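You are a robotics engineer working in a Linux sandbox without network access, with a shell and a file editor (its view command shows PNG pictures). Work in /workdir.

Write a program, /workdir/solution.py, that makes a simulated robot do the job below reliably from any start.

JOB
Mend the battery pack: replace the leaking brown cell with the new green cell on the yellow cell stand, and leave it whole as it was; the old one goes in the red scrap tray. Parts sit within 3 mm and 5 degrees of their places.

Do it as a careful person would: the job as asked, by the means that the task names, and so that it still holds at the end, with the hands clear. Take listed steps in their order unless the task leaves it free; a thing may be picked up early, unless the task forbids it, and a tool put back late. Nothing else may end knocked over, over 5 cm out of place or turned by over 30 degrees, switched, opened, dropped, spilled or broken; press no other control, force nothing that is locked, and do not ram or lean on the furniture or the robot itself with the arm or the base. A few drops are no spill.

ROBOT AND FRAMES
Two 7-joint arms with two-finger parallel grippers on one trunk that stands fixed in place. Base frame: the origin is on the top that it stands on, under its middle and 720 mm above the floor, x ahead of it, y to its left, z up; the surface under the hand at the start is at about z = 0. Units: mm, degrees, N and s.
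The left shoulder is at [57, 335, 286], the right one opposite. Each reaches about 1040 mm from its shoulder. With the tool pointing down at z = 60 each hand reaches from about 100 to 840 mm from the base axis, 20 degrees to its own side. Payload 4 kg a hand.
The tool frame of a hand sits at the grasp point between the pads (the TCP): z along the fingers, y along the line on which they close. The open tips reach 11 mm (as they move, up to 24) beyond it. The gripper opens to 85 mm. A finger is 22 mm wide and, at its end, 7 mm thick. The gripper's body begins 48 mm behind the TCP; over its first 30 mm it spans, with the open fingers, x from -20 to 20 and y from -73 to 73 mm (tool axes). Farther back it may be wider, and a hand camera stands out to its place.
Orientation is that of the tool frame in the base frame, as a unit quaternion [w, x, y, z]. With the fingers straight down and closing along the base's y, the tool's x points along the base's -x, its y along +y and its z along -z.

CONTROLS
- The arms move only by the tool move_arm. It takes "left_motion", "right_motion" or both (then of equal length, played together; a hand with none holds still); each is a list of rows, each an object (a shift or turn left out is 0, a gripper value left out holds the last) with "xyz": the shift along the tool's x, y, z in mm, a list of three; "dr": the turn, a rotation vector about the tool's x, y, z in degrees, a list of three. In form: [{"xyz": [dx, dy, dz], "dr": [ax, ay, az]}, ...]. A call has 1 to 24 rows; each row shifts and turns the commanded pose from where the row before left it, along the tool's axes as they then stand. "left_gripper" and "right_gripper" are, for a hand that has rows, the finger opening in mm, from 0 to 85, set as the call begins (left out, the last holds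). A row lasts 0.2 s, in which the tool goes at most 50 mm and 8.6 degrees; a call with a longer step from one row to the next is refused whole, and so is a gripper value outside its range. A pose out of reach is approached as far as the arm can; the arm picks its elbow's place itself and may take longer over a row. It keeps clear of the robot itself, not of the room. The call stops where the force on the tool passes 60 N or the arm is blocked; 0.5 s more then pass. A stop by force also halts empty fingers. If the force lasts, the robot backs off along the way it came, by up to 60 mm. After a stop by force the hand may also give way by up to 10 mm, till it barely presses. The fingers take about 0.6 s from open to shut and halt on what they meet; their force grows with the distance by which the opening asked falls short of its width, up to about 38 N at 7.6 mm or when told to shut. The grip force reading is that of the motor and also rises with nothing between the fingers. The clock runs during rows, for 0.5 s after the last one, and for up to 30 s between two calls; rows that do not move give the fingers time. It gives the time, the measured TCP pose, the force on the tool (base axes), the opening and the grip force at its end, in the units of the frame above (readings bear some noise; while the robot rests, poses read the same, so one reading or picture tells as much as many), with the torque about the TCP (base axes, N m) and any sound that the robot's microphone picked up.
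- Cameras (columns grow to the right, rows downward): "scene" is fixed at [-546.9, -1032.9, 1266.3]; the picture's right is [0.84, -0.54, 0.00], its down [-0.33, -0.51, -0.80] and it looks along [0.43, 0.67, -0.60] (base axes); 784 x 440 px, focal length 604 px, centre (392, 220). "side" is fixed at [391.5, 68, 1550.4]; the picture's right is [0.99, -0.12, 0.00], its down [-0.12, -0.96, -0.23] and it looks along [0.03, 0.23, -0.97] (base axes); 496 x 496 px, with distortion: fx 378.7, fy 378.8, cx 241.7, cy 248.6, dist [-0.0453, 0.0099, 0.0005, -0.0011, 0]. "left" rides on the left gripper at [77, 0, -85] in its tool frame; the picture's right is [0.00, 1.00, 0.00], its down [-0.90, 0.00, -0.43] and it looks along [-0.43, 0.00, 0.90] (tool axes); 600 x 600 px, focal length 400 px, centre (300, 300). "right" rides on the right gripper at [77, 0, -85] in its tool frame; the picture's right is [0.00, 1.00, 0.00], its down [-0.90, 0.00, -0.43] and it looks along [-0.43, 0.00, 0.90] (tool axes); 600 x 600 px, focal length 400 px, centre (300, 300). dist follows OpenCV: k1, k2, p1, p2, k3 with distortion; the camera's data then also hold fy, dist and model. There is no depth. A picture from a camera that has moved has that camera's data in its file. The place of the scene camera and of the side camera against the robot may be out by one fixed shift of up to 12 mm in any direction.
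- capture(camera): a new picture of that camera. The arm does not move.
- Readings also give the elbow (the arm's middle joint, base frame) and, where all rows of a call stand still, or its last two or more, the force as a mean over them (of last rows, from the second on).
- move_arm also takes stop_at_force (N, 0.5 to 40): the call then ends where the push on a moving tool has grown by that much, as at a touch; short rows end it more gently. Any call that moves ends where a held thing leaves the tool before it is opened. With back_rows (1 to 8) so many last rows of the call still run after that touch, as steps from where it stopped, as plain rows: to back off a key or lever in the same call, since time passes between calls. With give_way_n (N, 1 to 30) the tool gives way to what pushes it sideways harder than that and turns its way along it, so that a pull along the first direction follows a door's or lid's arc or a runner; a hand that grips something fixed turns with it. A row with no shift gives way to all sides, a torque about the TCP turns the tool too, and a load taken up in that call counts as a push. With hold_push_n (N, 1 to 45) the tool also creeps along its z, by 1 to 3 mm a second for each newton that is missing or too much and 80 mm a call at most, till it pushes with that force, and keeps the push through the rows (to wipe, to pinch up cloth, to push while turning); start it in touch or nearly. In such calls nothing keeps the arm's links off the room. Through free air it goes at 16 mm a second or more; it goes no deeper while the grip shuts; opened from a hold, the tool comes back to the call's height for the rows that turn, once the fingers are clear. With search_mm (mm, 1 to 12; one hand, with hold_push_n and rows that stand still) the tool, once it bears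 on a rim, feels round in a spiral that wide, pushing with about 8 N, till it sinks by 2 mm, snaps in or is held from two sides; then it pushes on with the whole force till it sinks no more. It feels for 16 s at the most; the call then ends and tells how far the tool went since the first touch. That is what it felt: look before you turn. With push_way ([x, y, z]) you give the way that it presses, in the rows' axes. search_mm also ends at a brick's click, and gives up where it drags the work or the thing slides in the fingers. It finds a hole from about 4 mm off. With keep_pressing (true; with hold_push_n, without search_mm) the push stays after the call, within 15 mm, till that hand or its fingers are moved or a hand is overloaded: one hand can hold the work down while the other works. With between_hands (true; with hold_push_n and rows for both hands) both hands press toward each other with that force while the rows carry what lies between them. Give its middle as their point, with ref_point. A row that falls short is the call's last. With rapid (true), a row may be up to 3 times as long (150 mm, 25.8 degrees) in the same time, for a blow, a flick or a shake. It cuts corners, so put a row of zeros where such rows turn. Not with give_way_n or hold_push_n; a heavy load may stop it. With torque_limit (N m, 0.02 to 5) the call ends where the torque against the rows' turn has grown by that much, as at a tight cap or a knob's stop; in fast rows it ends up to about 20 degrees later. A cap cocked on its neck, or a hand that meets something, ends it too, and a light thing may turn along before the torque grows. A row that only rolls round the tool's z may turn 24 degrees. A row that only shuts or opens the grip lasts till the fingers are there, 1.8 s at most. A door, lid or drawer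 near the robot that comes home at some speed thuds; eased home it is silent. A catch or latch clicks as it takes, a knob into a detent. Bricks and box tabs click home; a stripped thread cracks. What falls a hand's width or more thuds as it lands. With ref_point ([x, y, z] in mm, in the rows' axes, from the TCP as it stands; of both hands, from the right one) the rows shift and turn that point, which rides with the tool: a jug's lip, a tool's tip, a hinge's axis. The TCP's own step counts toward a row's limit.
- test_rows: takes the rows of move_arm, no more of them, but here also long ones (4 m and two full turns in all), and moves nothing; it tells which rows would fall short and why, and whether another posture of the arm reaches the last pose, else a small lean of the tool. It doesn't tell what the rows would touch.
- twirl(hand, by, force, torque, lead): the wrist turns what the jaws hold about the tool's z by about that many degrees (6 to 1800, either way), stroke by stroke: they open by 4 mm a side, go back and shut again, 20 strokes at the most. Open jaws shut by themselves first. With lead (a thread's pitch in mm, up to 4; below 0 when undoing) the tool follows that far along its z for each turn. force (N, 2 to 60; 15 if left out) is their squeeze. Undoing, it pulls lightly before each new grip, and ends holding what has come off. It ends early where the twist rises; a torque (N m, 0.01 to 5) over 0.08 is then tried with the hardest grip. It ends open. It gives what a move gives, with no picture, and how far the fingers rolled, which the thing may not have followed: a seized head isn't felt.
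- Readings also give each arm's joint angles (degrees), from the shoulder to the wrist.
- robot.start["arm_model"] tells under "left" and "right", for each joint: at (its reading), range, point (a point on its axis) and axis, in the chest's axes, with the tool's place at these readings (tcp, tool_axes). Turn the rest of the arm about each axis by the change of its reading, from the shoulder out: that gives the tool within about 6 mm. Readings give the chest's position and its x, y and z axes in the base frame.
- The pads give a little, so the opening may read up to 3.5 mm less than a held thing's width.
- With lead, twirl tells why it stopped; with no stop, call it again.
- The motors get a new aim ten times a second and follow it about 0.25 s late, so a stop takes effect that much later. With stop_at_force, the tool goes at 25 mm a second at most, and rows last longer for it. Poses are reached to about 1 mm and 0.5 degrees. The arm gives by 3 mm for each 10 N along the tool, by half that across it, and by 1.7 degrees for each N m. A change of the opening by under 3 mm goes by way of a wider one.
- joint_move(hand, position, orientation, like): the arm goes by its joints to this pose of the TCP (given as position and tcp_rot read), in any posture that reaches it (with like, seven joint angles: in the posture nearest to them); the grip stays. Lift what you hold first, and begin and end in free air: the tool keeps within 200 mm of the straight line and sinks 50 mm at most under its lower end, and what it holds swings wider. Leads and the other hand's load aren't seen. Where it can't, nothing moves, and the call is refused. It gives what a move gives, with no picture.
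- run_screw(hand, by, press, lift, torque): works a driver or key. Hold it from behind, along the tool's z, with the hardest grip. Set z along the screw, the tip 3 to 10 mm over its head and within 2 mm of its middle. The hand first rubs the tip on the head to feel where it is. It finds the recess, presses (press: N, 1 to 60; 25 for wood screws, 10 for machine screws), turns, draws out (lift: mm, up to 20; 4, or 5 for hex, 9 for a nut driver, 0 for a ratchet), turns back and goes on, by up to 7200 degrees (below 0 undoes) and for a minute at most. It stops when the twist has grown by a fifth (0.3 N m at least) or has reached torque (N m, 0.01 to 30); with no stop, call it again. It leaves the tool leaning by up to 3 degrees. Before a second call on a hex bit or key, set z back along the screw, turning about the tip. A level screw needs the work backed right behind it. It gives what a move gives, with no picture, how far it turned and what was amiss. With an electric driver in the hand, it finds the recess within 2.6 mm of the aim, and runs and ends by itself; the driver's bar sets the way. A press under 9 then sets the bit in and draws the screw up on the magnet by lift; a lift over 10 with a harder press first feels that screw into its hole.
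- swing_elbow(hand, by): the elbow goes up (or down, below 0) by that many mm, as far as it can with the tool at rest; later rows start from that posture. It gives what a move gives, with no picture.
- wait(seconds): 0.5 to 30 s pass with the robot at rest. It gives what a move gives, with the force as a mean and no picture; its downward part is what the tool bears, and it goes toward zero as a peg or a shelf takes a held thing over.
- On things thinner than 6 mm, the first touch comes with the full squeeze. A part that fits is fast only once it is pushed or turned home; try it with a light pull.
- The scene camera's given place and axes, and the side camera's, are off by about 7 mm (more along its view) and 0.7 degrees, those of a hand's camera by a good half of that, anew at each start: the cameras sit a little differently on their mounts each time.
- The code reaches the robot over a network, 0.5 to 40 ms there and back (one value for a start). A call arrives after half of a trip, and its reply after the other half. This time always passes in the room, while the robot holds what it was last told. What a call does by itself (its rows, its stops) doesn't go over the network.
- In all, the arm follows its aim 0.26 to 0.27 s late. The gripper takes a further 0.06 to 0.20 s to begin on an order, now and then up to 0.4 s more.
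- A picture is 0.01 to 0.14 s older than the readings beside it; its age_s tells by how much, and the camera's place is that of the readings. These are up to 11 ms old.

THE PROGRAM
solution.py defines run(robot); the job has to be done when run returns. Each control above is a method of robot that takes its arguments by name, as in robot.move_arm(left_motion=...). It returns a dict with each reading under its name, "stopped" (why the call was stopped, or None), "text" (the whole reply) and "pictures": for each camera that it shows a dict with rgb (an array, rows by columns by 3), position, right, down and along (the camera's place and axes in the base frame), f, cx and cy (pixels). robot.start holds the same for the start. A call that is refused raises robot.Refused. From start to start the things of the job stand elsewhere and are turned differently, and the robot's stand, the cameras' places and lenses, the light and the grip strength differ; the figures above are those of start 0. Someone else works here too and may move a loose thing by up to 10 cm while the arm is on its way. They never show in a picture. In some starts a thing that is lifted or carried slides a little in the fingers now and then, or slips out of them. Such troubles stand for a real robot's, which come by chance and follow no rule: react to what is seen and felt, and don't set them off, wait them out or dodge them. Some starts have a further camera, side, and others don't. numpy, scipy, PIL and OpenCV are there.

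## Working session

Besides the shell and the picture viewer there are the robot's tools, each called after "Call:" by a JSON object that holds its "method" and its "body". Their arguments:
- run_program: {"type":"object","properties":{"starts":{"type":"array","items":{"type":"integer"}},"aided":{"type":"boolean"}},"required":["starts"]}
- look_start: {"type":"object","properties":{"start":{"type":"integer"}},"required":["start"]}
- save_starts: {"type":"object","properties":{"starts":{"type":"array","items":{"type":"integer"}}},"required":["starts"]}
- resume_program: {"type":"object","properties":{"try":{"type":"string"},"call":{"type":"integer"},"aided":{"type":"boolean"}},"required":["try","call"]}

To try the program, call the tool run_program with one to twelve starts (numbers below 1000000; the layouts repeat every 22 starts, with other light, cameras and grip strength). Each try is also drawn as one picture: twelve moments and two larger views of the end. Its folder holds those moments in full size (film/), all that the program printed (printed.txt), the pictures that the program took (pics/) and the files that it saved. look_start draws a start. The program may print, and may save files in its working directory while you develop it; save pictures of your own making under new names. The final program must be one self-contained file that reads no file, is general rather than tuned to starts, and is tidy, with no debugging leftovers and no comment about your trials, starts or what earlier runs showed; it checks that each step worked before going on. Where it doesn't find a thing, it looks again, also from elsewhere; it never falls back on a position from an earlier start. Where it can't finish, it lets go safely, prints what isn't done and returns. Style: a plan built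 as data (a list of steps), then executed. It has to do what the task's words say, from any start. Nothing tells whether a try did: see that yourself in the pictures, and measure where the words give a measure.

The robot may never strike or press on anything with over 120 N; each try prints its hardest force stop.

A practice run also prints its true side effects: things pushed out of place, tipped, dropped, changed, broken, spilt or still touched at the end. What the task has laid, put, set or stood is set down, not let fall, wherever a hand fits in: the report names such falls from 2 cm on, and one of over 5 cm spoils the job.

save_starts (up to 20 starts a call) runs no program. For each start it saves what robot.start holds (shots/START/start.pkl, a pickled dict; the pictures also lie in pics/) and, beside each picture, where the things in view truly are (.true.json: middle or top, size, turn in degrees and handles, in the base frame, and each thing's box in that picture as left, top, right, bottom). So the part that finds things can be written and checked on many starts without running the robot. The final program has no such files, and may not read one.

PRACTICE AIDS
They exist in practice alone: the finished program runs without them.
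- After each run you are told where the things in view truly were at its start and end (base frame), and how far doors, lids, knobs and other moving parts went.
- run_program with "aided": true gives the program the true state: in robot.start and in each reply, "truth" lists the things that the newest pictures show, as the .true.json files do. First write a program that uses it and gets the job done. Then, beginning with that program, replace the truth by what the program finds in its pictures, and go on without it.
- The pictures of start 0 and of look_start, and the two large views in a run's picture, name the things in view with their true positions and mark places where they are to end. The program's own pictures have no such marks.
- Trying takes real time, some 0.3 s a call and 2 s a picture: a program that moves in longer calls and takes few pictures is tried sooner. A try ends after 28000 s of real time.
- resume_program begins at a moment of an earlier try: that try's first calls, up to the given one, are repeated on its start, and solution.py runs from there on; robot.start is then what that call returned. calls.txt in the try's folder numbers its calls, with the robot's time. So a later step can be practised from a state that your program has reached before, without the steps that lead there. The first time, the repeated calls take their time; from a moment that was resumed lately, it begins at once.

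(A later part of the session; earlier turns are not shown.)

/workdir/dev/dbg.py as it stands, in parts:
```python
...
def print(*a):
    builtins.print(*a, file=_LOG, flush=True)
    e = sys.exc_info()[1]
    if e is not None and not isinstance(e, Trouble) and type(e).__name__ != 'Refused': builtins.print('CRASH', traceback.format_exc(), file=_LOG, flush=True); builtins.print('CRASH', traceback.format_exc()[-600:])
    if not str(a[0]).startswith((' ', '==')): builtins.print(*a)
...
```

View /workdir/runs/047_start2287/film.png

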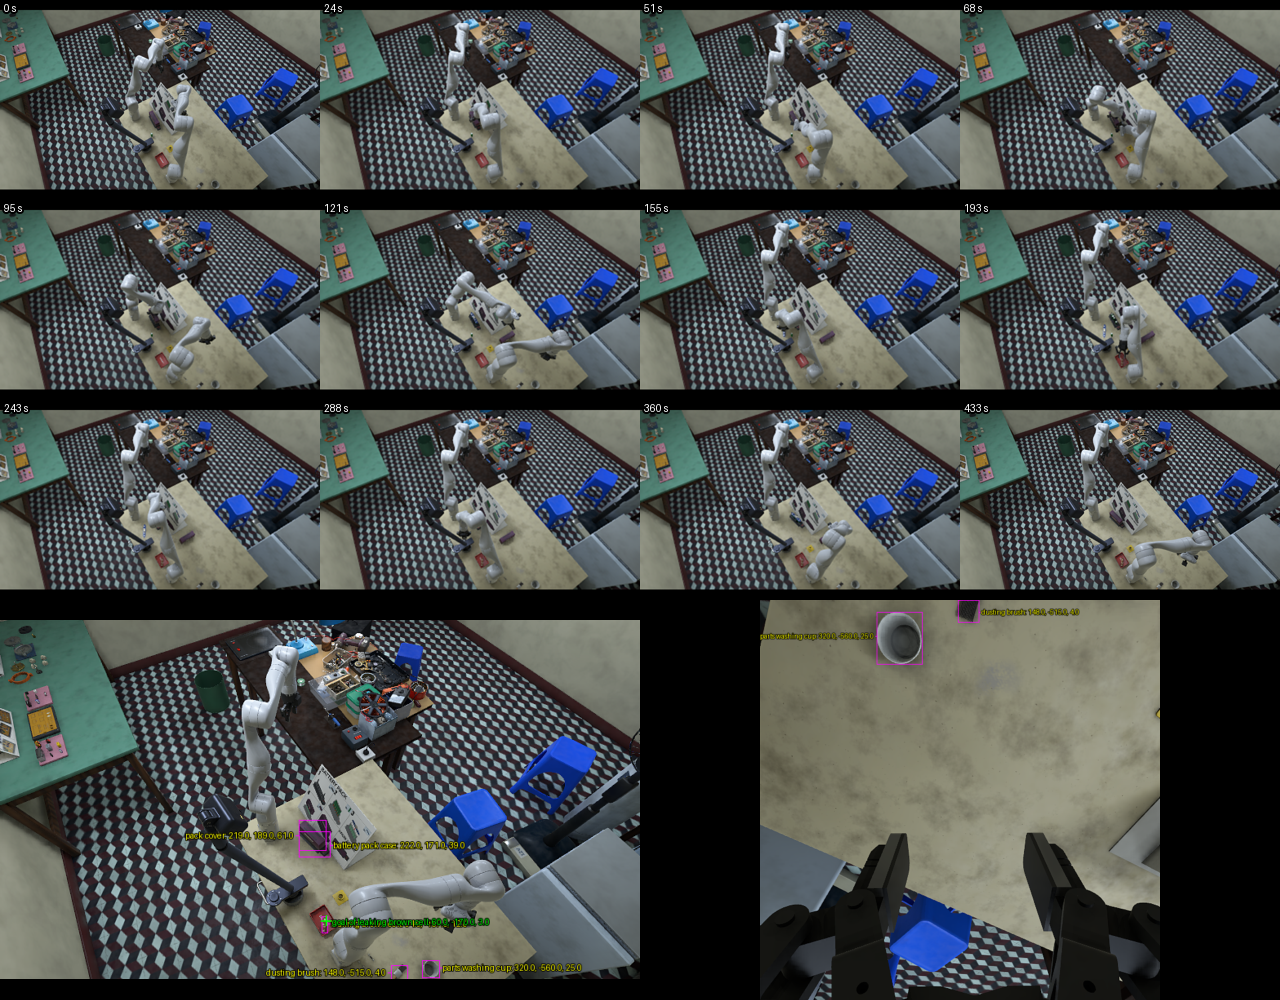

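View /workdir/runs/047_start2290/film.png

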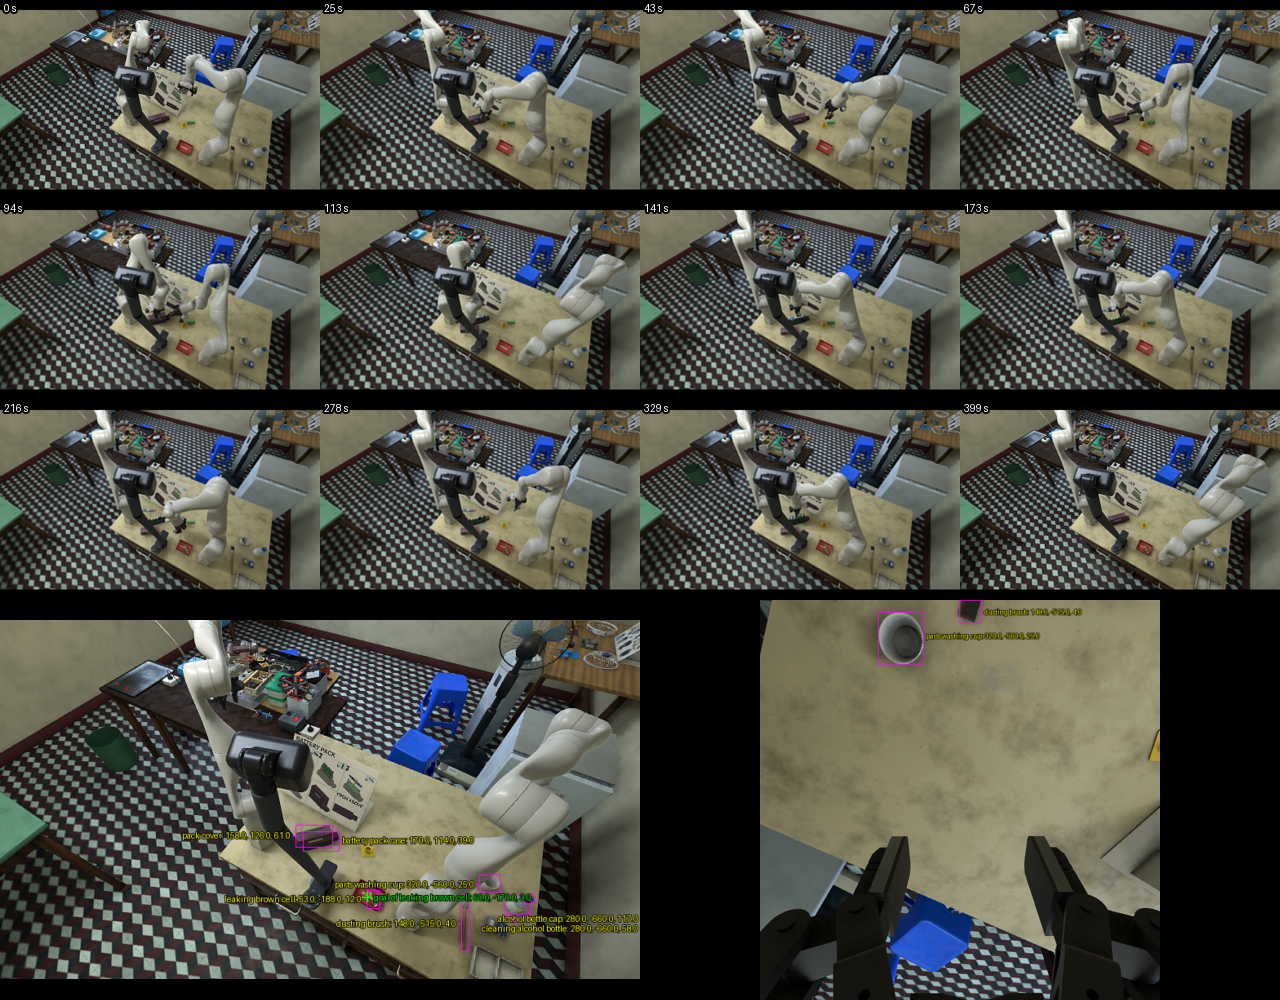

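```bash
cd /workdir && sed -n 1300,1700p solution.py
```

```text
        self.things = make_things()
        self.pack = self.things['pack']
        self.ignored = None     # a thing that does not count as an obstacle for now
        self.left, self.right = Hand(robot, 'left', self.obstacles), Hand(robot, 'right', self.obstacles)
        self.left.other, self.right.other = self.right, self.left
        self.fixtures = TRUNK + [self.left.arm.column, self.right.arm.column]
        self.grid = np.dstack(np.meshgrid(*[np.arange(a, b, GRID) for a, b in zip(*BENCH)], 0.0, indexing='ij'))
        self.bare = np.zeros(self.grid.shape[:2], bool)
        self.set_fitted(self.things['cover'], True)

    def set_fitted(self, thing, fitted):
        thing.fitted, thing.pose = fitted, None
        dress(self.pack, self.things['cover'], self.things['board'])

    def pose_of(self, thing):
        return self.pack.pose @ thing.seat if thing.fitted else thing.pose

    def has_seat(self, thing):
        return thing.seat is not None and self.pack.pose is not None

    def holder_of(self, thing):
        return next((hand for hand in (self.left, self.right) if hand.load is thing), None)

    def lost(self):
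        return [thing for thing in self.things.values()
                if thing.pose is None and not thing.fitted and not self.holder_of(thing)]

    def others(self, thing):
        """All other things whose places are known."""
        return [other for other in self.things.values() if other is not thing and other.pose is not None]

    def surroundings(self, thing):
        return [solid for other in self.others(thing) for solid in other.solids()] + BEYOND_BENCH

    def obstacles(self):
        """The things that are known, and all the room that a lost one may take up."""
        unknown = {ANY_LEAFLET if thing.name == 'leaflet' else ANY_THING for thing in self.lost()}
        return self.surroundings(self.ignored) + list(unknown)

    @contextlib.contextmanager
    def ignoring(self, thing):
        self.ignored = thing
        try:
            yield
        finally:
            self.ignored = None

    def rest(self, hand):
        if norm(hand.pose[:3, 3] - RESTS[hand.side]) > 20:
            poses = np.array([shift(*RESTS[hand.side]) @ hung(yaw) for yaw in range(0, 360, 30)])
            hand.approach(poses[:, None], 0, hand.gap, 'its resting place')

    # ---- finding things

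    @staticmethod
    def match(thing, view, pose):
        """The thing on the table near that pose; a camera that is not calibrated may see it too high or too low."""
        match = fit([view], thing.patches, pose, shift(*pose[:3, 3]), ON_TABLE if view.calibrated else NEAR_TABLE)
        match.pose[2, 3] = pose[2, 3]
        return match

    def matches_on_pack(self, thing, view):
        """The part in its seat, or caught above it."""
        if not self.has_seat(thing) or (thing.is_cell and self.things['old cell'].fitted):
            return []
        seat = self.pack.pose @ thing.seat
        if thing.is_cell:
            return [fit([view], patches[-1:], seat, seat, IN_SEAT, reaches=(8, 4, 3)) for patches in thing.looks]
        caught = [fit([view], thing.patches, pose, pose, ON_PACK) for pose in (above(seat, z) for z in (0, 10, 25, 40))]
        return [fit([view], thing.patches, seat, seat, IN_SEAT, reaches=(8, 4, 3)), *caught]

    @staticmethod
    def matches_perched(thing, view, usable):
        """A part that has come to rest on something, at any height and tilt. Its outline says little about its roll."""
        def fits(poses):
            return [fit([view], thing.patches, pose, shift(*thing.middle(pose)), PERCHED, reaches=(24, 16, 8, 4, 3))
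                    for pose in poses]

        matches = fits(view.guesses(thing, usable, perched=True))
        for _ in range(2 if matches and not thing.is_cell else 0):
            pose, middle = max(matches, key=lambda match: match.merit).pose, shift(*thing.middle(UPRIGHT))
            matches += fits(pose @ middle @ turn(x=roll) @ inv(middle) for roll in range(0, 360, 30))
        return [match for match in matches
                if match.share > (0.7 if thing.is_cell else 0.55) and thing.is_perched(match.pose)]

    @staticmethod
    def matches_in_depth(thing, view):
        """A part that lies near where it was last seen, at the height and tilt on which both pictures agree."""
        for twin in thing.twins(thing.pose):
            pose = fit([view, thing.view], thing.patches, twin, shift(*twin[:3, 3]), PERCHED / 4).pose
            match = fit([view], thing.patches, pose, pose, 0, reaches=(3,))
            if match.share > 0.55 and thing.bottom(pose) > -4:
                yield match

    def usable(self, thing, view):
        """The pixels in which to look for the thing: the bench, but for the trunk and other things of its colour."""
        colour = thing.colours[0]
        alike = [place(other.pose, other.points(20)) for other in self.others(thing) if colour in other.colours]
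        bench = view.paint([lattice((*BENCH[0], 0), (*BENCH[1], 0), 30)])
        return view.free & bench & ~view.paint(alike + TRUNK_PIECES * (colour == 'dark'))

    def search(self, thing, view, least=0):
        """The best match of the thing, where it should be or else elsewhere, that has at least so many points."""
        def best():
            return max((match for match in matches
                        if match.share > 0.45 * thing.crispness and match.count >= max(least, thing.least)),
                       default=None, key=lambda match: match.merit * thing.odds(match.pose))

        def settled():
            return best() and best().share > 0.8 * thing.crispness

        believed = thing.pose if thing.width else thing.last_pose
        matches = [] if believed is None else [self.match(thing, view, believed)]
        matches += [match for match in self.matches_on_pack(thing, view) if match.share > 0.6]
        if not settled():
            usable = self.usable(thing, view)
            matches += [self.match(thing, view, pose) for pose in view.guesses(thing, usable)]
            if thing.width and view.calibrated and not settled():
                matches += self.matches_perched(thing, view, usable)
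                if believed is not None and thing.view not in (None, view):
                    matches += self.matches_in_depth(thing, view)
        return best()

    def sight(self, thing, view, least=0):
        """Brings what is known of the thing up to date. Tells whether the picture shows it."""
        match = self.search(thing, view, least)
        if match:
            thing.pose, thing.last_pose, thing.view = match.pose, match.pose, view
            if self.has_seat(thing) and thing.offset(match.pose, self.pack.pose @ thing.seat) < 6:
                self.set_fitted(thing, True)
        return bool(match)

    def refind(self, thing, view):
        if not self.sight(thing, view, 30):
            thing.pose = None
            raise Trouble(f'the {thing.name} is not where it was')

    def views_of(self, point, distance, yaw, aside=0.0, leans=(0, -12, -25)):
        """Tool poses that show the point in the upper half of the picture, with their costs."""
        poses, costs = [], []
        for swivel, lean, roll, more in itertools.product((0, -20, 20, -45, 45), leans, (0, -15, 15), (1, 1.25)):
            tool = hung(yaw + swivel, lean, roll)
            seen = place(tool @ self.right.mount, [np.multiply((aside, -0.15, 1), distance * more)])[0]
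            poses.append(shift(*(point - seen)) @ tool)
            costs.append(abs(swivel) / 5 + abs(lean + 12) / 6 + abs(roll) / 3 + (more - 1) * 30)
        return np.array(poses), np.array(costs)

    def close_up(self, thing, distance=190, yaw=None, aside=0.0):
        points = place(thing.pose, thing.points(20))
        yaw = yaw_of(self.right.pose) if yaw is None else yaw
        return self.right.look_at(points, *self.views_of(points.mean(0), distance, yaw, aside))

    def overview(self, x, y, yaw, distance):
        poses, costs = self.views_of((x, y, 0), distance, yaw)
        view = self.right.look_at(lattice((x - 100, y - 100, 0), (x + 100, y + 100, 0), 50), poses, costs)
        self.bare |= view.read(view.maps['table'] * view.free, view.project(self.grid)) > 0.5
        return view

    def lookouts(self):
        """Pictures in which to look for lost things: of the places where they last were, then of the whole bench."""
        for thing in self.lost():
            if thing.last_pose is not None:
                yield self.overview(*thing.last_pose[:2, 3], yaw_of(self.right.pose), 350)
        for (swivel, distance), (x, y, yaw) in itertools.product(((0, 500), (-70, 380)), LOOKOUTS):
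            with contextlib.suppress(NoWay):
                yield self.overview(x, y, yaw + swivel, distance)

    def survey(self, least=2):
        """Finds all that is lost, with at least so many pictures."""
        self.rest(self.left)
        for count, view in enumerate(self.lookouts(), 1):
            for thing in self.lost():
                self.sight(thing, view)
            if count >= least and not self.lost():
                return
        if [thing.name for thing in self.lost()] != ['stand']:
            raise Trouble('not found: ' + ', '.join(thing.name for thing in self.lost()))
        del self.things['stand']

    def calibrate(self):
        """Finds how the right camera sits on its hand, from pictures of the pack taken all round."""
        pack, hand, views, seen = self.pack, self.right, [], []
        bearing = np.degrees(np.arctan2(*(pack.pose[:2, 3] - hand.arm.shoulder[:2])[::-1]))
        for distance, yaw, aside in CALIBRATION_VIEWS:
            views.append(self.close_up(pack, distance, bearing + yaw, aside))
            self.refind(pack, views[-1])
            seen.append(pack.pose[:3, 3])
            if norm(seen[-1] - np.mean(seen, 0)) > 30:
                raise Trouble('the pack has been moved')
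        mean = shift(*(np.mean(seen, 0) - seen[-1])) @ pack.pose
        match = fit(views, pack.patches, mean, mean, ON_TABLE, MOUNT_SLACK, (32, 20, 12, 6, 4, 3))
        if match.share < 0.7:
            raise Trouble('the pictures of the pack do not agree')
        pack.pose = pack.last_pose = match.pose
        hand.mount, hand.calibrated = hand.mount @ match.mount, True
        for thing in self.things.values():
            if thing.view and thing is not pack:
                thing.view.pose, thing.view.calibrated = thing.view.tool @ hand.mount, True
                self.sight(thing, thing.view)

    def check_pack(self, hand):
        """Sees with this hand that the pack is still in its place, which also calibrates the hand's camera roughly."""
        pack, view = self.pack, hand.look()
        seen = self.search(pack, view)
        if not seen or max(np.divide(apart(seen.pose, pack.pose), (5 if hand.calibrated else 15, 4))) > 1:
            pack.pose = None
            raise Trouble('the pack is not where it was')
        if not hand.calibrated:
            view.pose = shift(*(pack.pose - seen.pose)[:3, 3]) @ view.pose
            fit([view], pack.patches, pack.pose, pack.pose, 0, MOUNT_SLACK * (1, 1, 1, 0.2, 0.2, 0.2), (24, 12, 6, 3))
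            hand.mount, hand.calibrated = inv(view.tool) @ view.pose, True

    def inspect(self, name):
        """Sees from close by how a loose part lies, and which way its top faces."""
        thing, hand = self.things[name], self.right

        def facing(cameras):
            """How squarely the cameras face the top, and the underside."""
            poses = np.array([thing.pose, thing.pose @ thing.flip])
            sights = cameras[..., None, :3, 3] - place(poses, thing.mark).mean(1)
            return (sights * poses[:, :3, 2]).sum(-1) / norm(sights, axis=-1)

        def hidden(cameras):
            """What share of the thing lies behind other things."""
            points = place(thing.pose, thing.points(70))
            sights = cameras[:, None, :3, 3] - points
            lines = points + np.arange(12, 150, 12)[:, None, None, None] * sights / norm(sights, axis=-1, keepdims=True)
            return (nearest(self.surroundings(thing) + self.fixtures, lines) < 0).any(0).mean(1)

        for _ in range(2):
            points = place(thing.pose, thing.points(20))
            distance = 190 if thing.is_cell else 230
            choices = [self.views_of(points.mean(0), distance, yaw, leans=(-12, 10, 25)) for yaw in range(0, 360, 90)]
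            poses, costs = (np.concatenate(column) for column in zip(*choices))
            costs += 200 * (0.5 - facing(poses @ hand.mount).max(1)).clip(0) + 200 * hidden(poses @ hand.mount)
            view = hand.look_at(points, poses, costs)
            self.refind(thing, view)
            if thing.fitted:
                return
            if facing(view.pose).max() > 0.3:
                pose = self.match(thing, view, thing.pose @ (UPRIGHT, thing.flip)[facing(view.pose).argmax()]).pose
                if view.share_of('not ' + thing.colours[0], place(pose, thing.mark)) < 0.5:
                    pose = self.match(thing, view, pose @ thing.flip).pose
                thing.pose = thing.last_pose = pose
                return

    def check_seat(self, thing):
        """Sees that the part is in its seat. If it is not, it counts as loose or as lost from now on."""
        view = self.close_up(self.pack, 210)
        self.set_fitted(thing, True)
        self.sight(self.pack, view)
        self.set_fitted(thing, False)
        self.sight(thing, view)
        if not thing.fitted:
            raise Trouble(f'the {thing.name} is not in its seat')

    def greenness(self):
        """Looks into the open pack. Tells for each well how much more green than brown the rim of its cell is."""
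        view = self.close_up(self.pack, 190, yaw_of(self.pack.pose) + 180)
        self.refind(self.pack, view)
        rims = [place(self.pack.pose @ well, drum(8.4, 64.5)) for well in WELLS]
        return np.array([view.share_of('green', rim) - view.share_of('brown', rim) for rim in rims])

    def spot_old_cell(self):
        greenness = self.greenness()
        if np.sort(greenness)[0] > np.sort(greenness)[1] - 0.3:
            raise Trouble('no single cell looks brown')
        self.things['old cell'].seat = self.things['new cell'].seat = WELLS[greenness.argmin()]

    def check_cells(self):
        if self.greenness().min() < 0.2:
            raise Trouble('a well holds no green cell')

    def rate_spots(self, thing, poses, near):
        """For each pose of the thing, the room of bare table round it, and a cost: roomy and near ones are cheap."""
        points = place(poses, thing.points(25))
        around = cv2.distanceTransform(np.pad(self.bare, 1).astype(np.uint8), cv2.DIST_L2, 5)[1:-1, 1:-1] * GRID
        cells = ((points[..., :2] - BENCH[0]) / GRID).round().astype(int).clip(0, np.array(around.shape) - 1)
        room = np.minimum(around[cells[..., 0], cells[..., 1]], nearest(self.obstacles() + self.fixtures, points))
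        costs = (min(70, 30 + points[..., 2].max()) - room.min(1)).clip(0) / 2
        costs += 4 * exposure(poses[:, :3, 3]) + norm(poses[:, :2, 3] - near[:2, 3], axis=1) / 25
        for other in self.others(thing):
            if other.name in LOOSE_PARTS and not stands(other.pose):
                costs += (200 - nearest(other.solids(), points).min(1)).clip(0) / 2
        return room.min(1), costs

    def free_places(self, thing, near):
        """Places on bare table from which the right hand can take the thing again.

        A part that cannot be stood up at once may be laid where a leaning hand can get at it.
        """
        spots = self.grid[::5, ::5][(self.bare & (self.grid[..., 0] < 400))[::5, ::5]]
        ways, found = [(UPRIGHT, 0, 0)], []
        if thing.is_cell or not stands(near):
            ways.append((thing.laid(near), 45, 80))
        for rest, lean, extra in ways:
            poses = np.array([shift(*spot) @ pose for spot in spots for pose in turned(rest, 30)])
            room, costs = self.rate_spots(thing, poses, near)
            cheapest = np.array([number for number in np.argsort(costs) if room[number] > 20][:240], int)
            tools = np.concatenate([grasp.tools for grasp in grasps(thing, rest)])
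            tools = [tool for tool in tools if abs(np.degrees(np.arcsin(-tool[0, 2])) - lean) < 1
                     and abs(tool[1, 1]) > 0.999 and (lean or norm(tool[:2, 3]) < 1)]
            ease = np.full(len(cheapest), -np.inf)
            for tool in tools:
                paths = descents(poses[cheapest] @ inv(rest) @ tool, HOVER)
                ease = np.maximum(ease, self.right.ease(paths, opening(thing.width)))
            found += [(poses[number], extra + costs[number] + (60 - score) / 2)
                      for number, score in zip(cheapest, ease) if np.isfinite(score)]
        if not found:
            raise Trouble(f'there is no free place for the {thing.name}')
        return Places(*(np.array(column) for column in zip(*found)))


# ---------------------------------------------------------------- the job

NUDGES = [(0, 0, 0), (0, 0, 0), (1.7, 0, 0), (-1.7, 0, 0), (0, 1.7, 0), (0, -1.7, 0)]    # in the frame of the pack


class Job(Bench):
    """The steps. Each goes by the state that it finds, so it can be tried again after any trouble."""

    def prospect(self, thing, hold, width, places):
        """How well the thing, held so, goes to the best of the places; without places, into the left hand."""
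        if places is None:
            return -min((cost for _, cost in takeovers(thing, hold, width)), default=np.inf)
        return max(self.right.options(places.paths(hold), places.costs, opening(width))[0], default=-np.inf)

    def plan_grasp(self, thing, places, rise):
        """The grasp with the best prospect, as a tool pose, a width and a posture above it."""
        if thing.misses > 1 and not thing.fitted:
            raise NoGrasp(f'the fingers keep missing the {thing.name}')
        pose, best = self.pose_of(thing), (-np.inf, None)
        for grasp in grasps(thing, pose):
            score, number, posture = self.right.best(approaches(grasp.tools, rise), grasp.cost, opening(grasp.width))
            if score + (60 - np.min(places.costs) if places else 0) > best[0]:
                tool = grasp.tools[number]
                score += self.prospect(thing, held_as(thing, inv(tool) @ pose), grasp.width, places)
                best = max(best, (score, tool, grasp.width, posture), key=lambda item: item[0])
        if best[1] is None:
            raise NoGrasp(f'no grasp takes the {thing.name} to its place')
        return best[1:]

    def take(self, thing, places):
        """Grasps the thing so that it can go to one of the places. Tells how far it has to be lifted to be clear."""
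        hand = self.right
        for _ in range(4):
            believed = self.pose_of(thing)
            rise = max(HOVER, OVER_PACK - thing.bottom(believed)) if self.on_pack(thing) else HOVER
            tool, width, posture = self.plan_grasp(thing, places, rise)
            hand.fingers(opening(width))
            hand.travel(posture)
            self.refind(self.pack if thing.fitted else thing, hand.look())
            pose = self.pose_of(thing)
            if thing.is_cell and not thing.fitted and stands(inv(believed) @ pose):
                pose = pose @ turn(z=-yaw_of(inv(believed) @ pose))
            poised, tool = approaches(pose @ inv(believed) @ tool[None], rise)[0]
            if max(apart(hand.pose, poised)) < 8:
                hand.line(poised)
                hand.grasp(thing, pose, tool, width)
                return rise
        raise Trouble(f'the {thing.name} does not stay in its place')

    def has_caught(self, rise):
        """Pulls lightly at the cover in the fingers. If that brings the weight of the whole pack, it is left on."""
        hand, cover, start = self.right, self.right.load, self.right.aim
        if cover.name != 'cover' or cover.offset(hand.pose @ hand.hold, self.pack.pose @ cover.seat) > 15:
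            return False
        hand.line(above(start, 5), 1)
        self.set_fitted(cover, hand.weight() > 2)
        if cover.fitted:
            hand.feel(above(start, -2), 1)
            hand.release()
            hand.line(above(start, rise))
        return cover.fitted

    def pick(self, thing, places):
        rise = self.take(thing, places)
        if self.has_caught(rise):
            raise Trouble('the cover has caught on the pack')
        self.set_fitted(thing, False)
        self.right.lift(rise)

    def hand_over(self):
        """The left hand takes the right one's load by its top. The two lean alike, each to its own side."""
        left, right, thing = self.left, self.right, self.right.load
        gap, meetings, right.sure_hold = opening(thing.width), [], False
        for tool, cost in takeovers(thing, right.hold, right.width):
            between = frame_at(tool[:3, 3] / 2, (0, 0, 1) - tool[:3, 2], (0, 0, -1) - tool[:3, 2])
            for point, yaw in itertools.product(MEETING_POINTS, (-30, 0, 30)):
                pose = shift(*point) @ turn(z=yaw) @ inv(between)
                meetings.append((pose, [pose @ tool @ shift(z=-HOVER), pose @ tool], cost + 4 * exposure(point)))
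        if not meetings:
            raise Trouble(f'the left hand cannot get at the {thing.name}')
        offers, paths, costs = (np.array(column) for column in zip(*meetings))
        offers = np.stack([offers, offers @ shift(z=-HOVER)], 1)
        self.rest(left)
        left.fingers(gap)
        number = right.approach(offers, costs - left.ease(paths, gap), opening(right.width), 'the left hand')
        planned = offers[number, 0] @ right.hold
        right.look()
        path = right.pose @ right.hold @ inv(planned) @ paths[number]
```

```bash
cd /workdir && sed -n 1700,2093p solution.py
```

```text
        path = right.pose @ right.hold @ inv(planned) @ paths[number]
        left.approach(path[None], 0, gap, f'the {thing.name}')
        left.grasp(thing, right.pose @ right.hold, path[1], thing.width)
        left.attitude = UPRIGHT
        right.release()
        right.line(right.aim @ shift(z=-HOVER), 4)

    def put(self, hand, places, container=None):
        """Sets the load down at the best of the places, which may be in a container."""
        thing = hand.load
        goal = places.poses[hand.approach(places.paths(hand.hold), places.costs, opening(hand.width), 'a free place')]
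        view = hand.look()
        if container:
            believed = container.pose
            self.refind(container, view)
            if max(apart(believed, container.pose)) > 6:
                raise Trouble(f'the {container.name} has been moved')
            goal = container.pose @ inv(believed) @ goal
        down = goal @ inv(hand.hold)
        hand.line(above(down, HOVER))
        if not hand.feel(above(down, 10), 4) and not hand.feel(above(down, -22), 1.5):
            raise Trouble(f'the {thing.name} did not touch down')
        if hand.pose[2, 3] > down[2, 3] + 12:
            raise Trouble(f'the {thing.name} touched something too early')
        hand.release()
        thing.pose = goal
        hand.line(above(hand.aim, HOVER))

    def places_for(self, hand):
        return self.free_places(hand.load, shift(*hand.pose[:3, 3]) @ hand.attitude)

    def set_down(self, hand):
        """Sets the load down on a free place; the left hand does that if the right one holds it the wrong way up."""
        fallen = not (hand.load.is_cell or stands(hand.attitude))
        if fallen and hand.sure_hold and any(takeovers(hand.load, hand.hold, hand.width)):
            self.hand_over()
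            hand = self.left
        places = self.places_for(hand)
        with contextlib.suppress(NoWay):
            self.rest(hand.other)
        self.put(hand, places)
        self.rest(self.left)

    def access(self, thing, pose, ignored=None):
        """How easily the right hand would get at the thing in that pose."""
        ways, ease = grasps(thing, pose), -100
        with self.ignoring(ignored):
            for width in {grasp.width for grasp in ways}:
                tools = np.concatenate([grasp.tools for grasp in ways if grasp.width == width])
                ease = max(ease, *self.right.ease(approaches(tools, HOVER), opening(width)))
        return ease

    def push_clear(self, thing):
        """Pushes a loose part to where the fingers can get at it, and finds it again."""
        ways, thing.misses = [], 0
        for by, cost in () if thing.fitted else clear_shifts(thing, self.surroundings(thing) + self.fixtures):
            cost -= self.access(thing, shift(*by) @ thing.pose, thing)
            ways += [(path, cost + more) for path, more in pushes(thing, by)]
        if not ways:
            raise NoGrasp(f'the {thing.name} cannot be pushed')
        paths, costs = (np.array(column) for column in zip(*ways))
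        with self.ignoring(thing):
            ease = {hand: hand.ease(paths, 0) - costs for hand in (self.right, self.left)}
        hand = max(ease, key=lambda hand: ease[hand].max())
        if ease[hand].max() == -np.inf:
            raise NoGrasp(f'no hand gets behind the {thing.name}')
        self.rest(hand.other)
        hand.fingers(0)
        _, start, *_, end, _ = paths[hand.approach(paths[:, :2], -ease[hand], 0, f'the {thing.name}')]
        if hand.feel(start, 4, 5):
            raise Trouble(f'the fingers met something on their way to the {thing.name}')
        hand.feel(end, 4, 6)
        thing.pose, thing.last_pose = None, hand.pose @ inv(start) @ thing.pose
        self.take_stock()

    def carry_clear(self, thing):
        """Carries a part to a free place, by way of the left hand if it has to be turned over and that can be done."""
        pose = self.pose_of(thing)
        if not thing.is_cell and not stands(pose):
            with contextlib.suppress(NoGrasp):
                self.pick(thing, None)
        if not self.right.load:
            self.pick(thing, self.free_places(thing, pose))
        self.set_down(self.right)

    def in_the_way(self, thing):
        """The thing itself, and then the loose parts that keep the hand from it."""
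        yield thing
        pose = self.pose_of(thing)
        for other in self.others(thing):
            if other.name in LOOSE_PARTS and self.access(thing, pose, other) > self.access(thing, pose) + 10:
                yield other

    def bring_out(self, thing):
        """Moves a part into the open, or else one that is in its way. Carrying goes before pushing."""
        for move in (self.carry_clear, self.push_clear):
            for part in self.in_the_way(thing):
                with contextlib.suppress(NoGrasp):
                    return move(part)
        raise Trouble(f'the {thing.name} is hemmed in')

    def fetch(self, thing, places):
        """Picks the thing up for one of the places. If no grasp will do that, it is brought out for the next try."""
        try:
            self.pick(thing, places)
        except NoGrasp:
            self.bring_out(thing)
            raise

    def free_hands(self, keeping=None):
        for hand in (self.left, self.right):
            if hand.load not in (None, keeping):
                self.set_down(hand)

    def set_upright(self, thing):
        for _ in range(5):
            self.inspect(thing.name)
            if stands(self.pose_of(thing)):
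                return
            self.bring_out(thing)
        raise Trouble(f'the {thing.name} does not stand')

    def on_pack(self, thing):
        points = place(inv(self.pack.pose) @ self.pose_of(thing), thing.points(10))
        return (np.abs(points[:, :2]) < (75, 35)).all(1).any()

    def in_tray(self, cell):
        middle = place(inv(self.things['tray'].pose) @ cell.pose, [(0, 0, CELL_LENGTH / 2)])[0]
        return abs(middle[0]) < 50 and abs(middle[1]) < 35

    def plan_opening(self):
        """Which hand pulls the cover and which holds the nose down, each with its pose and posture."""
        cover = self.things['cover']
        ways = grasps(cover, self.pose_of(cover))
        pulls, pull_costs = np.array([grasp.tools[0] for grasp in ways]), np.array([grasp.cost for grasp in ways])
        presses, press_costs = nose_presses(self.pack)
        rise, gap = OVER_PACK - cover.seat[2, 3], opening(cover.width)
        lifted = box(self.pose_of(cover), (-73, -21, 0), (73, 21, 63 + rise))
        best = (-np.inf, None, None)
        for puller, holder, crossing in ((self.left, self.right, 0), (self.right, self.left, 25)):
            pulling = puller.options(descents(pulls, rise), pull_costs + crossing, gap, alone=True)
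            scores, numbers, postures = holder.options(descents(above(presses, 8), 20), press_costs, 0, alone=True)
            if not len(scores):
                continue
            low = holder.arm.follow(postures, presses[numbers])[0]
            centres, radii = holder.arm.spheres(np.vstack([postures, low]), 0)
            centres = np.hstack(np.split(centres, 2))
            radii = np.tile(radii, 2)
            cover_room = (lifted(centres) - radii).min(1)
            scores = np.where(cover_room > 3, scores + 2 * cover_room.clip(0, 12), -np.inf)
            kept = np.argsort(-scores)[:300]
            for score, number, posture in zip(*pulling):
                if score + scores.max() + 37 <= best[0]:
                    break
                q = puller.arm.follow([posture] * 2, descents(pulls[[number]], rise)[0])[0]
                spheres, sizes = puller.arm.spheres(q, gap)
                solid = balls(spheres.reshape(-1, 3), np.tile(sizes + sizes.clip(0, 50) / 5, 2))
                room = (solid(centres[kept]) - radii).min(1)
                totals = np.where(room > 5, score + scores[kept] + 1.5 * room.clip(0, 25), -np.inf)
                if totals.max() > best[0]:
                    choice = kept[totals.argmax()]
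                    best = (totals.max(), (puller, pulls[number], posture),
                            (holder, presses[numbers[choice]], postures[choice]))
        if best[1] is None:
            raise Trouble('the hands cannot both get at the pack')
        return best[1:]

    def pull_cover(self):
        cover = self.things['cover']
        self.rest(self.left)
        self.refind(self.pack, self.close_up(self.pack))
        (puller, pull, pull_posture), (holder, press, press_posture) = self.plan_opening()
        puller.fingers(opening(cover.width))
        holder.fingers(0)
        postures = {puller: pull_posture, holder: press_posture}
        try:
            for hand in (self.right, self.left):
                hand.travel(postures[hand])
        except NoWay:
            self.rest(self.right)
            for hand in (self.left, self.right):
                hand.travel(postures[hand])
        self.check_pack(puller)
        puller.grasp(cover, self.pose_of(cover), pull, cover.width)
        try:
            if not holder.feel(above(press, -8), 2, 5) or holder.pose[2, 3] > press[2, 3] + 5:
                raise Trouble('the holding hand missed the nose')
            holder.rows(STILL * 3, hold_push_n=15, push_way=(-holder.pose[2, :3]).tolist(), keep_pressing=True)
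            if puller.feel(above(pull, 12), 1, 30) or puller.weight() > 2.5:
                puller.straight(pull, 1)
                raise Trouble('the cover does not come off')
            self.set_fitted(cover, False)
            puller.lift(OVER_PACK - cover.bottom(puller.aim @ puller.hold))
        finally:
            holder.straight(above(holder.aim, 28), 4)

    def lower_into_seat(self, thing, seat):
        """Feels the load down to this pose. Where it catches, it is tried again a little to the side.

        The cover catches with an end wall on the board, and so has to go towards the end that bears.
        """
        hand, lift, along = self.right, 0, 0
        force, slack = (7, 18) if thing.is_cell else (TOUCH, 5)

        def height():
            return (hand.pose @ hand.hold - seat)[2, 3]

        for nudge in NUDGES:
            goal = shift(*self.pack.pose[:3, :3] @ ((along, 0, 0) if along else nudge)) @ seat @ inv(hand.hold)
            hand.line(above(goal, height() + lift), 2)
            if not hand.feel(above(goal, -9), 2, force):
                break
            if 'snap' in hand.reply['text'] or height() < slack:
                return
            slid = not thing.is_cell and hand.has_slid()
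            if height() < slack:
                return
            if slid:
                raise Trouble(f'the {thing.name} has slid in the fingers')
            if thing.name == 'cover':
                end, middle = place(inv(self.pack.pose), [hand.bearing(), (hand.pose @ hand.hold)[:3, 3]])[:, 0]
                along = middle + end / 55
            lift = 5
        hand.sure_hold = False
        raise Trouble(f'the {thing.name} does not find its seat')

    def best_side(self):
        """The number of the seat pose to which the right hand can best bring its load, or None."""
        hand = self.right
        return hand.best(seat_places(self.pack, hand.load).paths(hand.hold), 0, opening(hand.width))[1]

    def is_ready_to_seat(self, hand):
        return hand is self.right and hand.sure_hold and stands(hand.attitude) and self.best_side() is not None

    def seat_load(self):
        """Looks at the pack and at the right hand's load from beside the seat, then lowers the load into it."""
        pack, hand, thing, side = self.pack, self.right, self.right.load, self.best_side()
        if side is None:
            raise Trouble(f'the {thing.name} cannot be brought to its seat')
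        hover = seat_places(pack, thing).paths(hand.hold)[side, 0]
        offsets = np.array(list(itertools.product((-30, 0, 30, 60), (-90, -70, -50, 50, 70, 90), (10, 40))))
        poses = np.array([shift(*(turn(z=yaw_of(hover))[:3, :3] @ offset)) @ hover for offset in offsets])
        self.refind(pack, hand.look_at(place(pack.pose, pack.points(15)), poses, norm(offsets, axis=1) / 8))
        places = seat_places(pack, thing)
        hand.approach(places.paths(hand.hold)[[side]], 0, opening(hand.width), f'the seat of the {thing.name}')
        self.lower_into_seat(thing, places.poses[side])
        hand.release()
        hand.line(above(hand.aim, HOVER))

    # ---- the steps of the plan

    def get_ready(self):
        for hand in (self.left, self.right):
            hand.fingers(85)
            hand.line(above(hand.aim, max(0, 380 - hand.aim[2, 3])), 25)

    def set_aside(self, name):
        thing = self.things[name]
        if name == 'cover' and thing.fitted:
            self.pull_cover()
        self.free_hands()
        for _ in range(4):
            if not self.on_pack(thing):
                return
            self.bring_out(thing)
        raise Trouble(f'the {name} is still on the pack')

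    def scrap_old_cell(self):
        cell, tray = self.things['old cell'], self.things['tray']
        self.free_hands(cell)
        if not self.right.load and not cell.fitted:
            self.inspect('old cell')
        if not self.right.load and (cell.fitted or not self.in_tray(cell)):
            self.fetch(cell, tray_places(tray))
        if self.right.load:
            self.put(self.right, tray_places(tray), tray)
        view = self.close_up(tray)
        self.refind(tray, view)
        if view.share_of('brown', place(tray.pose, lattice((-48, -33, 12), (48, 33, 12), 2))) < 0.03:
            cell.pose = None
            raise Trouble('the old cell is not in the tray')

    def fit_in(self, name):
        thing = self.things[name]
        if name == 'cover' and not self.things['board'].fitted:
            self.fit_in('board')
        self.free_hands(thing)
        holder = self.holder_of(thing)
        if holder and not self.is_ready_to_seat(holder):
            self.set_down(holder)
        if not self.right.load and not thing.fitted:
            self.set_upright(thing)
        if not thing.fitted:
            if not self.right.load:
                self.fetch(thing, seat_places(self.pack, thing))
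            self.seat_load()
            self.check_seat(thing)

    def secure_cover(self):
        """Presses the cover home; a light pull must then bring the weight of the whole pack."""
        cover, hand = self.things['cover'], self.right
        if not cover.fitted:
            self.fit_in('cover')
        rise = self.take(cover, seat_places(self.pack, cover))
        hand.feel(above(hand.aim, -8), 1, 10)
        if not self.has_caught(rise):
            hand.lift(rise)
            raise Trouble('the cover has not caught')

    def withdraw(self):
        self.rest(self.left)
        self.rest(self.right)

    # ---- after trouble

    def take_stock(self):
        """Frees the hands, sees whether the pack has been pushed, and finds what has been lost."""
        for hand in (self.left, self.right):
            hand.shunned += [hand.goal] * (hand.goal is not None)
            if hand.load and hand.load.fitted:
                hand.release()
        for hand in (self.left, self.right, self.left):
            hand.back_off(200)
        if not self.left.load:
            self.rest(self.left)
        if not self.right.load and self.pack.pose is not None:
            self.sight(self.pack, self.overview(*self.pack.pose[:2, 3], yaw_of(self.right.pose), 300))
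        if self.lost():
            self.survey(1)

    def recover(self):
        """Takes stock. A cover that has come down on the pack is taken off, as it may have unseated the board."""
        self.take_stock()
        cover, board = self.things['cover'], self.things['board']
        if board.fitted and cover.pose is not None and self.on_pack(cover):
            self.inspect('cover')
            if not cover.fitted:
                self.set_aside('cover')
        if board.fitted and cover.pose is not None:
            self.check_seat(board)

    def let_go(self):
        """Sets down what is still held, and takes the hands away."""
        for hand in (self.left, self.right):
            if hand.load:
                try:
                    self.put(hand, self.places_for(hand))
                except Trouble:
                    hand.straight(above(hand.aim, -hand.aim[2, 3]), 4, stop_at_force=TOUCH)
                    hand.release()
            hand.back_off(200)
        self.withdraw()


PLAN = [
    ('raise the hands', Job.get_ready),
    ('find the things on the bench', Job.survey),
    ('calibrate the hand camera', Job.calibrate),
    ('look at the new cell', Job.inspect, 'new cell'),
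    ('take the cover off', Job.set_aside, 'cover'),
    ('take the contact board off', Job.set_aside, 'board'),
    ('find the leaking cell', Job.spot_old_cell),
    ('put the leaking cell in the scrap tray', Job.scrap_old_cell),
    ('fit the new cell', Job.fit_in, 'new cell'),
    ('see that the pack holds five green cells', Job.check_cells),
    ('fit the contact board', Job.fit_in, 'board'),
    ('fit the cover', Job.fit_in, 'cover'),
    ('press the cover home and try it', Job.secure_cover),
    ('take the hands away', Job.withdraw),
]


def attempt(job, title, step, *arguments, tries=8):
    """Does one step, again and again if need be. Tells whether it worked."""
    job.left.shunned, job.right.shunned = [], []
    for tried in range(tries):
        try:
            if tried:
                job.recover()
            step(job, *arguments)
            return True
        except Exception as trouble:    # whatever it is, the hands must not be left in the midst of things
            print(f'{title}: {trouble}')
    return False


def run(robot):
    job = Job(robot)
    for number, step in enumerate(PLAN):
        if not attempt(job, *step):
            attempt(job, 'let go', Job.let_go, tries=1)
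            print('Not done: ' + '; '.join(title for title, *_ in PLAN[number:]))
            return
    print('The pack is mended.')
```

```bash
cd /workdir && ls runs/047_start2287 runs/047_start2287/pics | head -80; sed -n 120,200p runs/047_start2287/calls.txt | cut -c1-170
```

```text
runs/047_start2287:
calls.txt
film
film.png
pics
printed.txt
solution.py

runs/047_start2287/pics:
000_left.json
000_left.png
000_right.json
000_right.png
000_scene.json
000_scene.png
000_side.json
000_side.png
008_right.json
008_right.png
011_right.json
011_right.png
014_right.json
014_right.png
017_right.json
017_right.png
020_right.json
020_right.png
023_right.json
023_right.png
025_right.json
025_right.png
028_right.json
028_right.png
031_right.json
031_right.png
046_left.json
046_left.png
057_left.json
057_left.png
072_left.json
072_left.png
091_right.json
091_right.png
097_right.json
097_right.png
100_right.json
100_right.png
110_right.json
110_right.png
113_right.json
113_right.png
119_right.json
119_right.png
125_right.json
125_right.png
134_right.json
134_right.png
140_right.json
140_right.png
143_right.json
143_right.png
149_right.json
149_right.png
152_right.json
152_right.png
161_right.json
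161_right.png
165_right.json
165_right.png
167_right.json
167_right.png
171_right.json
171_right.png
175_right.json
175_right.png
179_right.json
179_right.png
184_right.json
184_right.png
187_right.json
120 216.8 s capture
121 219.5 s joint_move
122 221.2 s joint_move
123 221.2 s capture
124 223.3 s joint_move
125 224.1 s move_arm
126 229.4 s move_arm
127 234.9 s move_arm
128 235.8 s move_arm
129 237.3 s move_arm
130 238.6 s joint_move
131 238.6 s capture
132 243.5 s joint_move
133 248.2 s joint_move
134 248.2 s capture
135 254.4 s joint_move
136 254.4 s capture
137 256.2 s move_arm
138 258.9 s joint_move
139 258.9 s capture
140 260.1 s move_arm
141 265.2 s joint_move
142 270.2 s joint_move
143 270.2 s capture
144 272.3 s move_arm
145 273.2 s joint_move
146 273.2 s capture
147 275.5 s move_arm
148 278.5 s move_arm
149 279.6 s move_arm
150 282.0 s move_arm
151 282.0 s capture
152 283.2 s move_arm
153 284.2 s move_arm
154 284.2 s capture
155 285.3 s move_arm
156 286.4 s move_arm
157 286.4 s capture
158 287.5 s move_arm
159 288.5 s move_arm
160 288.5 s capture
161 289.6 s move_arm
162 291.3 s move_arm
163 293.1 s joint_move
164 294.9 s joint_move
165 294.9 s capture
166 299.1 s move_arm
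167 303.8 s joint_move
168 306.8 s joint_move
169 307.9 s move_arm
170 313.2 s move_arm
171 315.2 s move_arm
172 317.1 s joint_move
173 318.8 s joint_move
174 318.8 s capture
175 320.3 s joint_move
176 320.3 s capture
177 324.1 s joint_move
178 324.1 s capture
179 325.3 s move_arm
180 326.7 s joint_move
181 328.1 s joint_move
182 328.1 s capture
183 329.1 s move_arm
184 332.0 s move_arm
185 333.1 s move_arm
186 336.0 s move_arm
187 336.0 s capture
188 340.5 s joint_move
189 344.5 s joint_move
190 344.5 s capture
191 346.6 s joint_move
192 347.4 s move_arm
193 350.5 s move_arm
194 351.4 s move_arm
195 352.9 s move_arm
196 354.7 s joint_move
197 354.7 s capture
198 357.3 s joint_move
199 359.6 s joint_move
200 359.6 s capture
```

```bash
cd /workdir && python3 - <<'E'
import glob,cv2,numpy as np
fs=sorted(glob.glob('runs/047_start2287/pics/*_right.png'))
print([f.split('/')[-1][:3] for f in fs])
sel=[f for f in fs if 138<=int(f.split('/')[-1][:3])<=215]
ims=[]
for f in sel[:16]:
    im=cv2.resize(cv2.imread(f),(400,400)); cv2.putText(im,f.split('/')[-1][:3],(5,25),0,0.9,(0,255,255),2); ims.append(im)
while len(ims)%4: ims.append(np.zeros_like(ims[0]))
cv2.imwrite('dev/m.png',np.vstack([np.hstack(ims[i:i+4]) for i in range(0,len(ims),4)]))
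E
```

```text
['000', '008', '011', '014', '017', '020', '023', '025', '028', '031', '091', '097', '100', '110', '113', '119', '125', '134', '140', '143', '149', '152', '161', '165', '167', '171', '175', '179', '184', '187', '190', '194', '199', '209', '212', '214', '218', '223', '227', '234', '238', '241', '246', '253', '262', '265']
```

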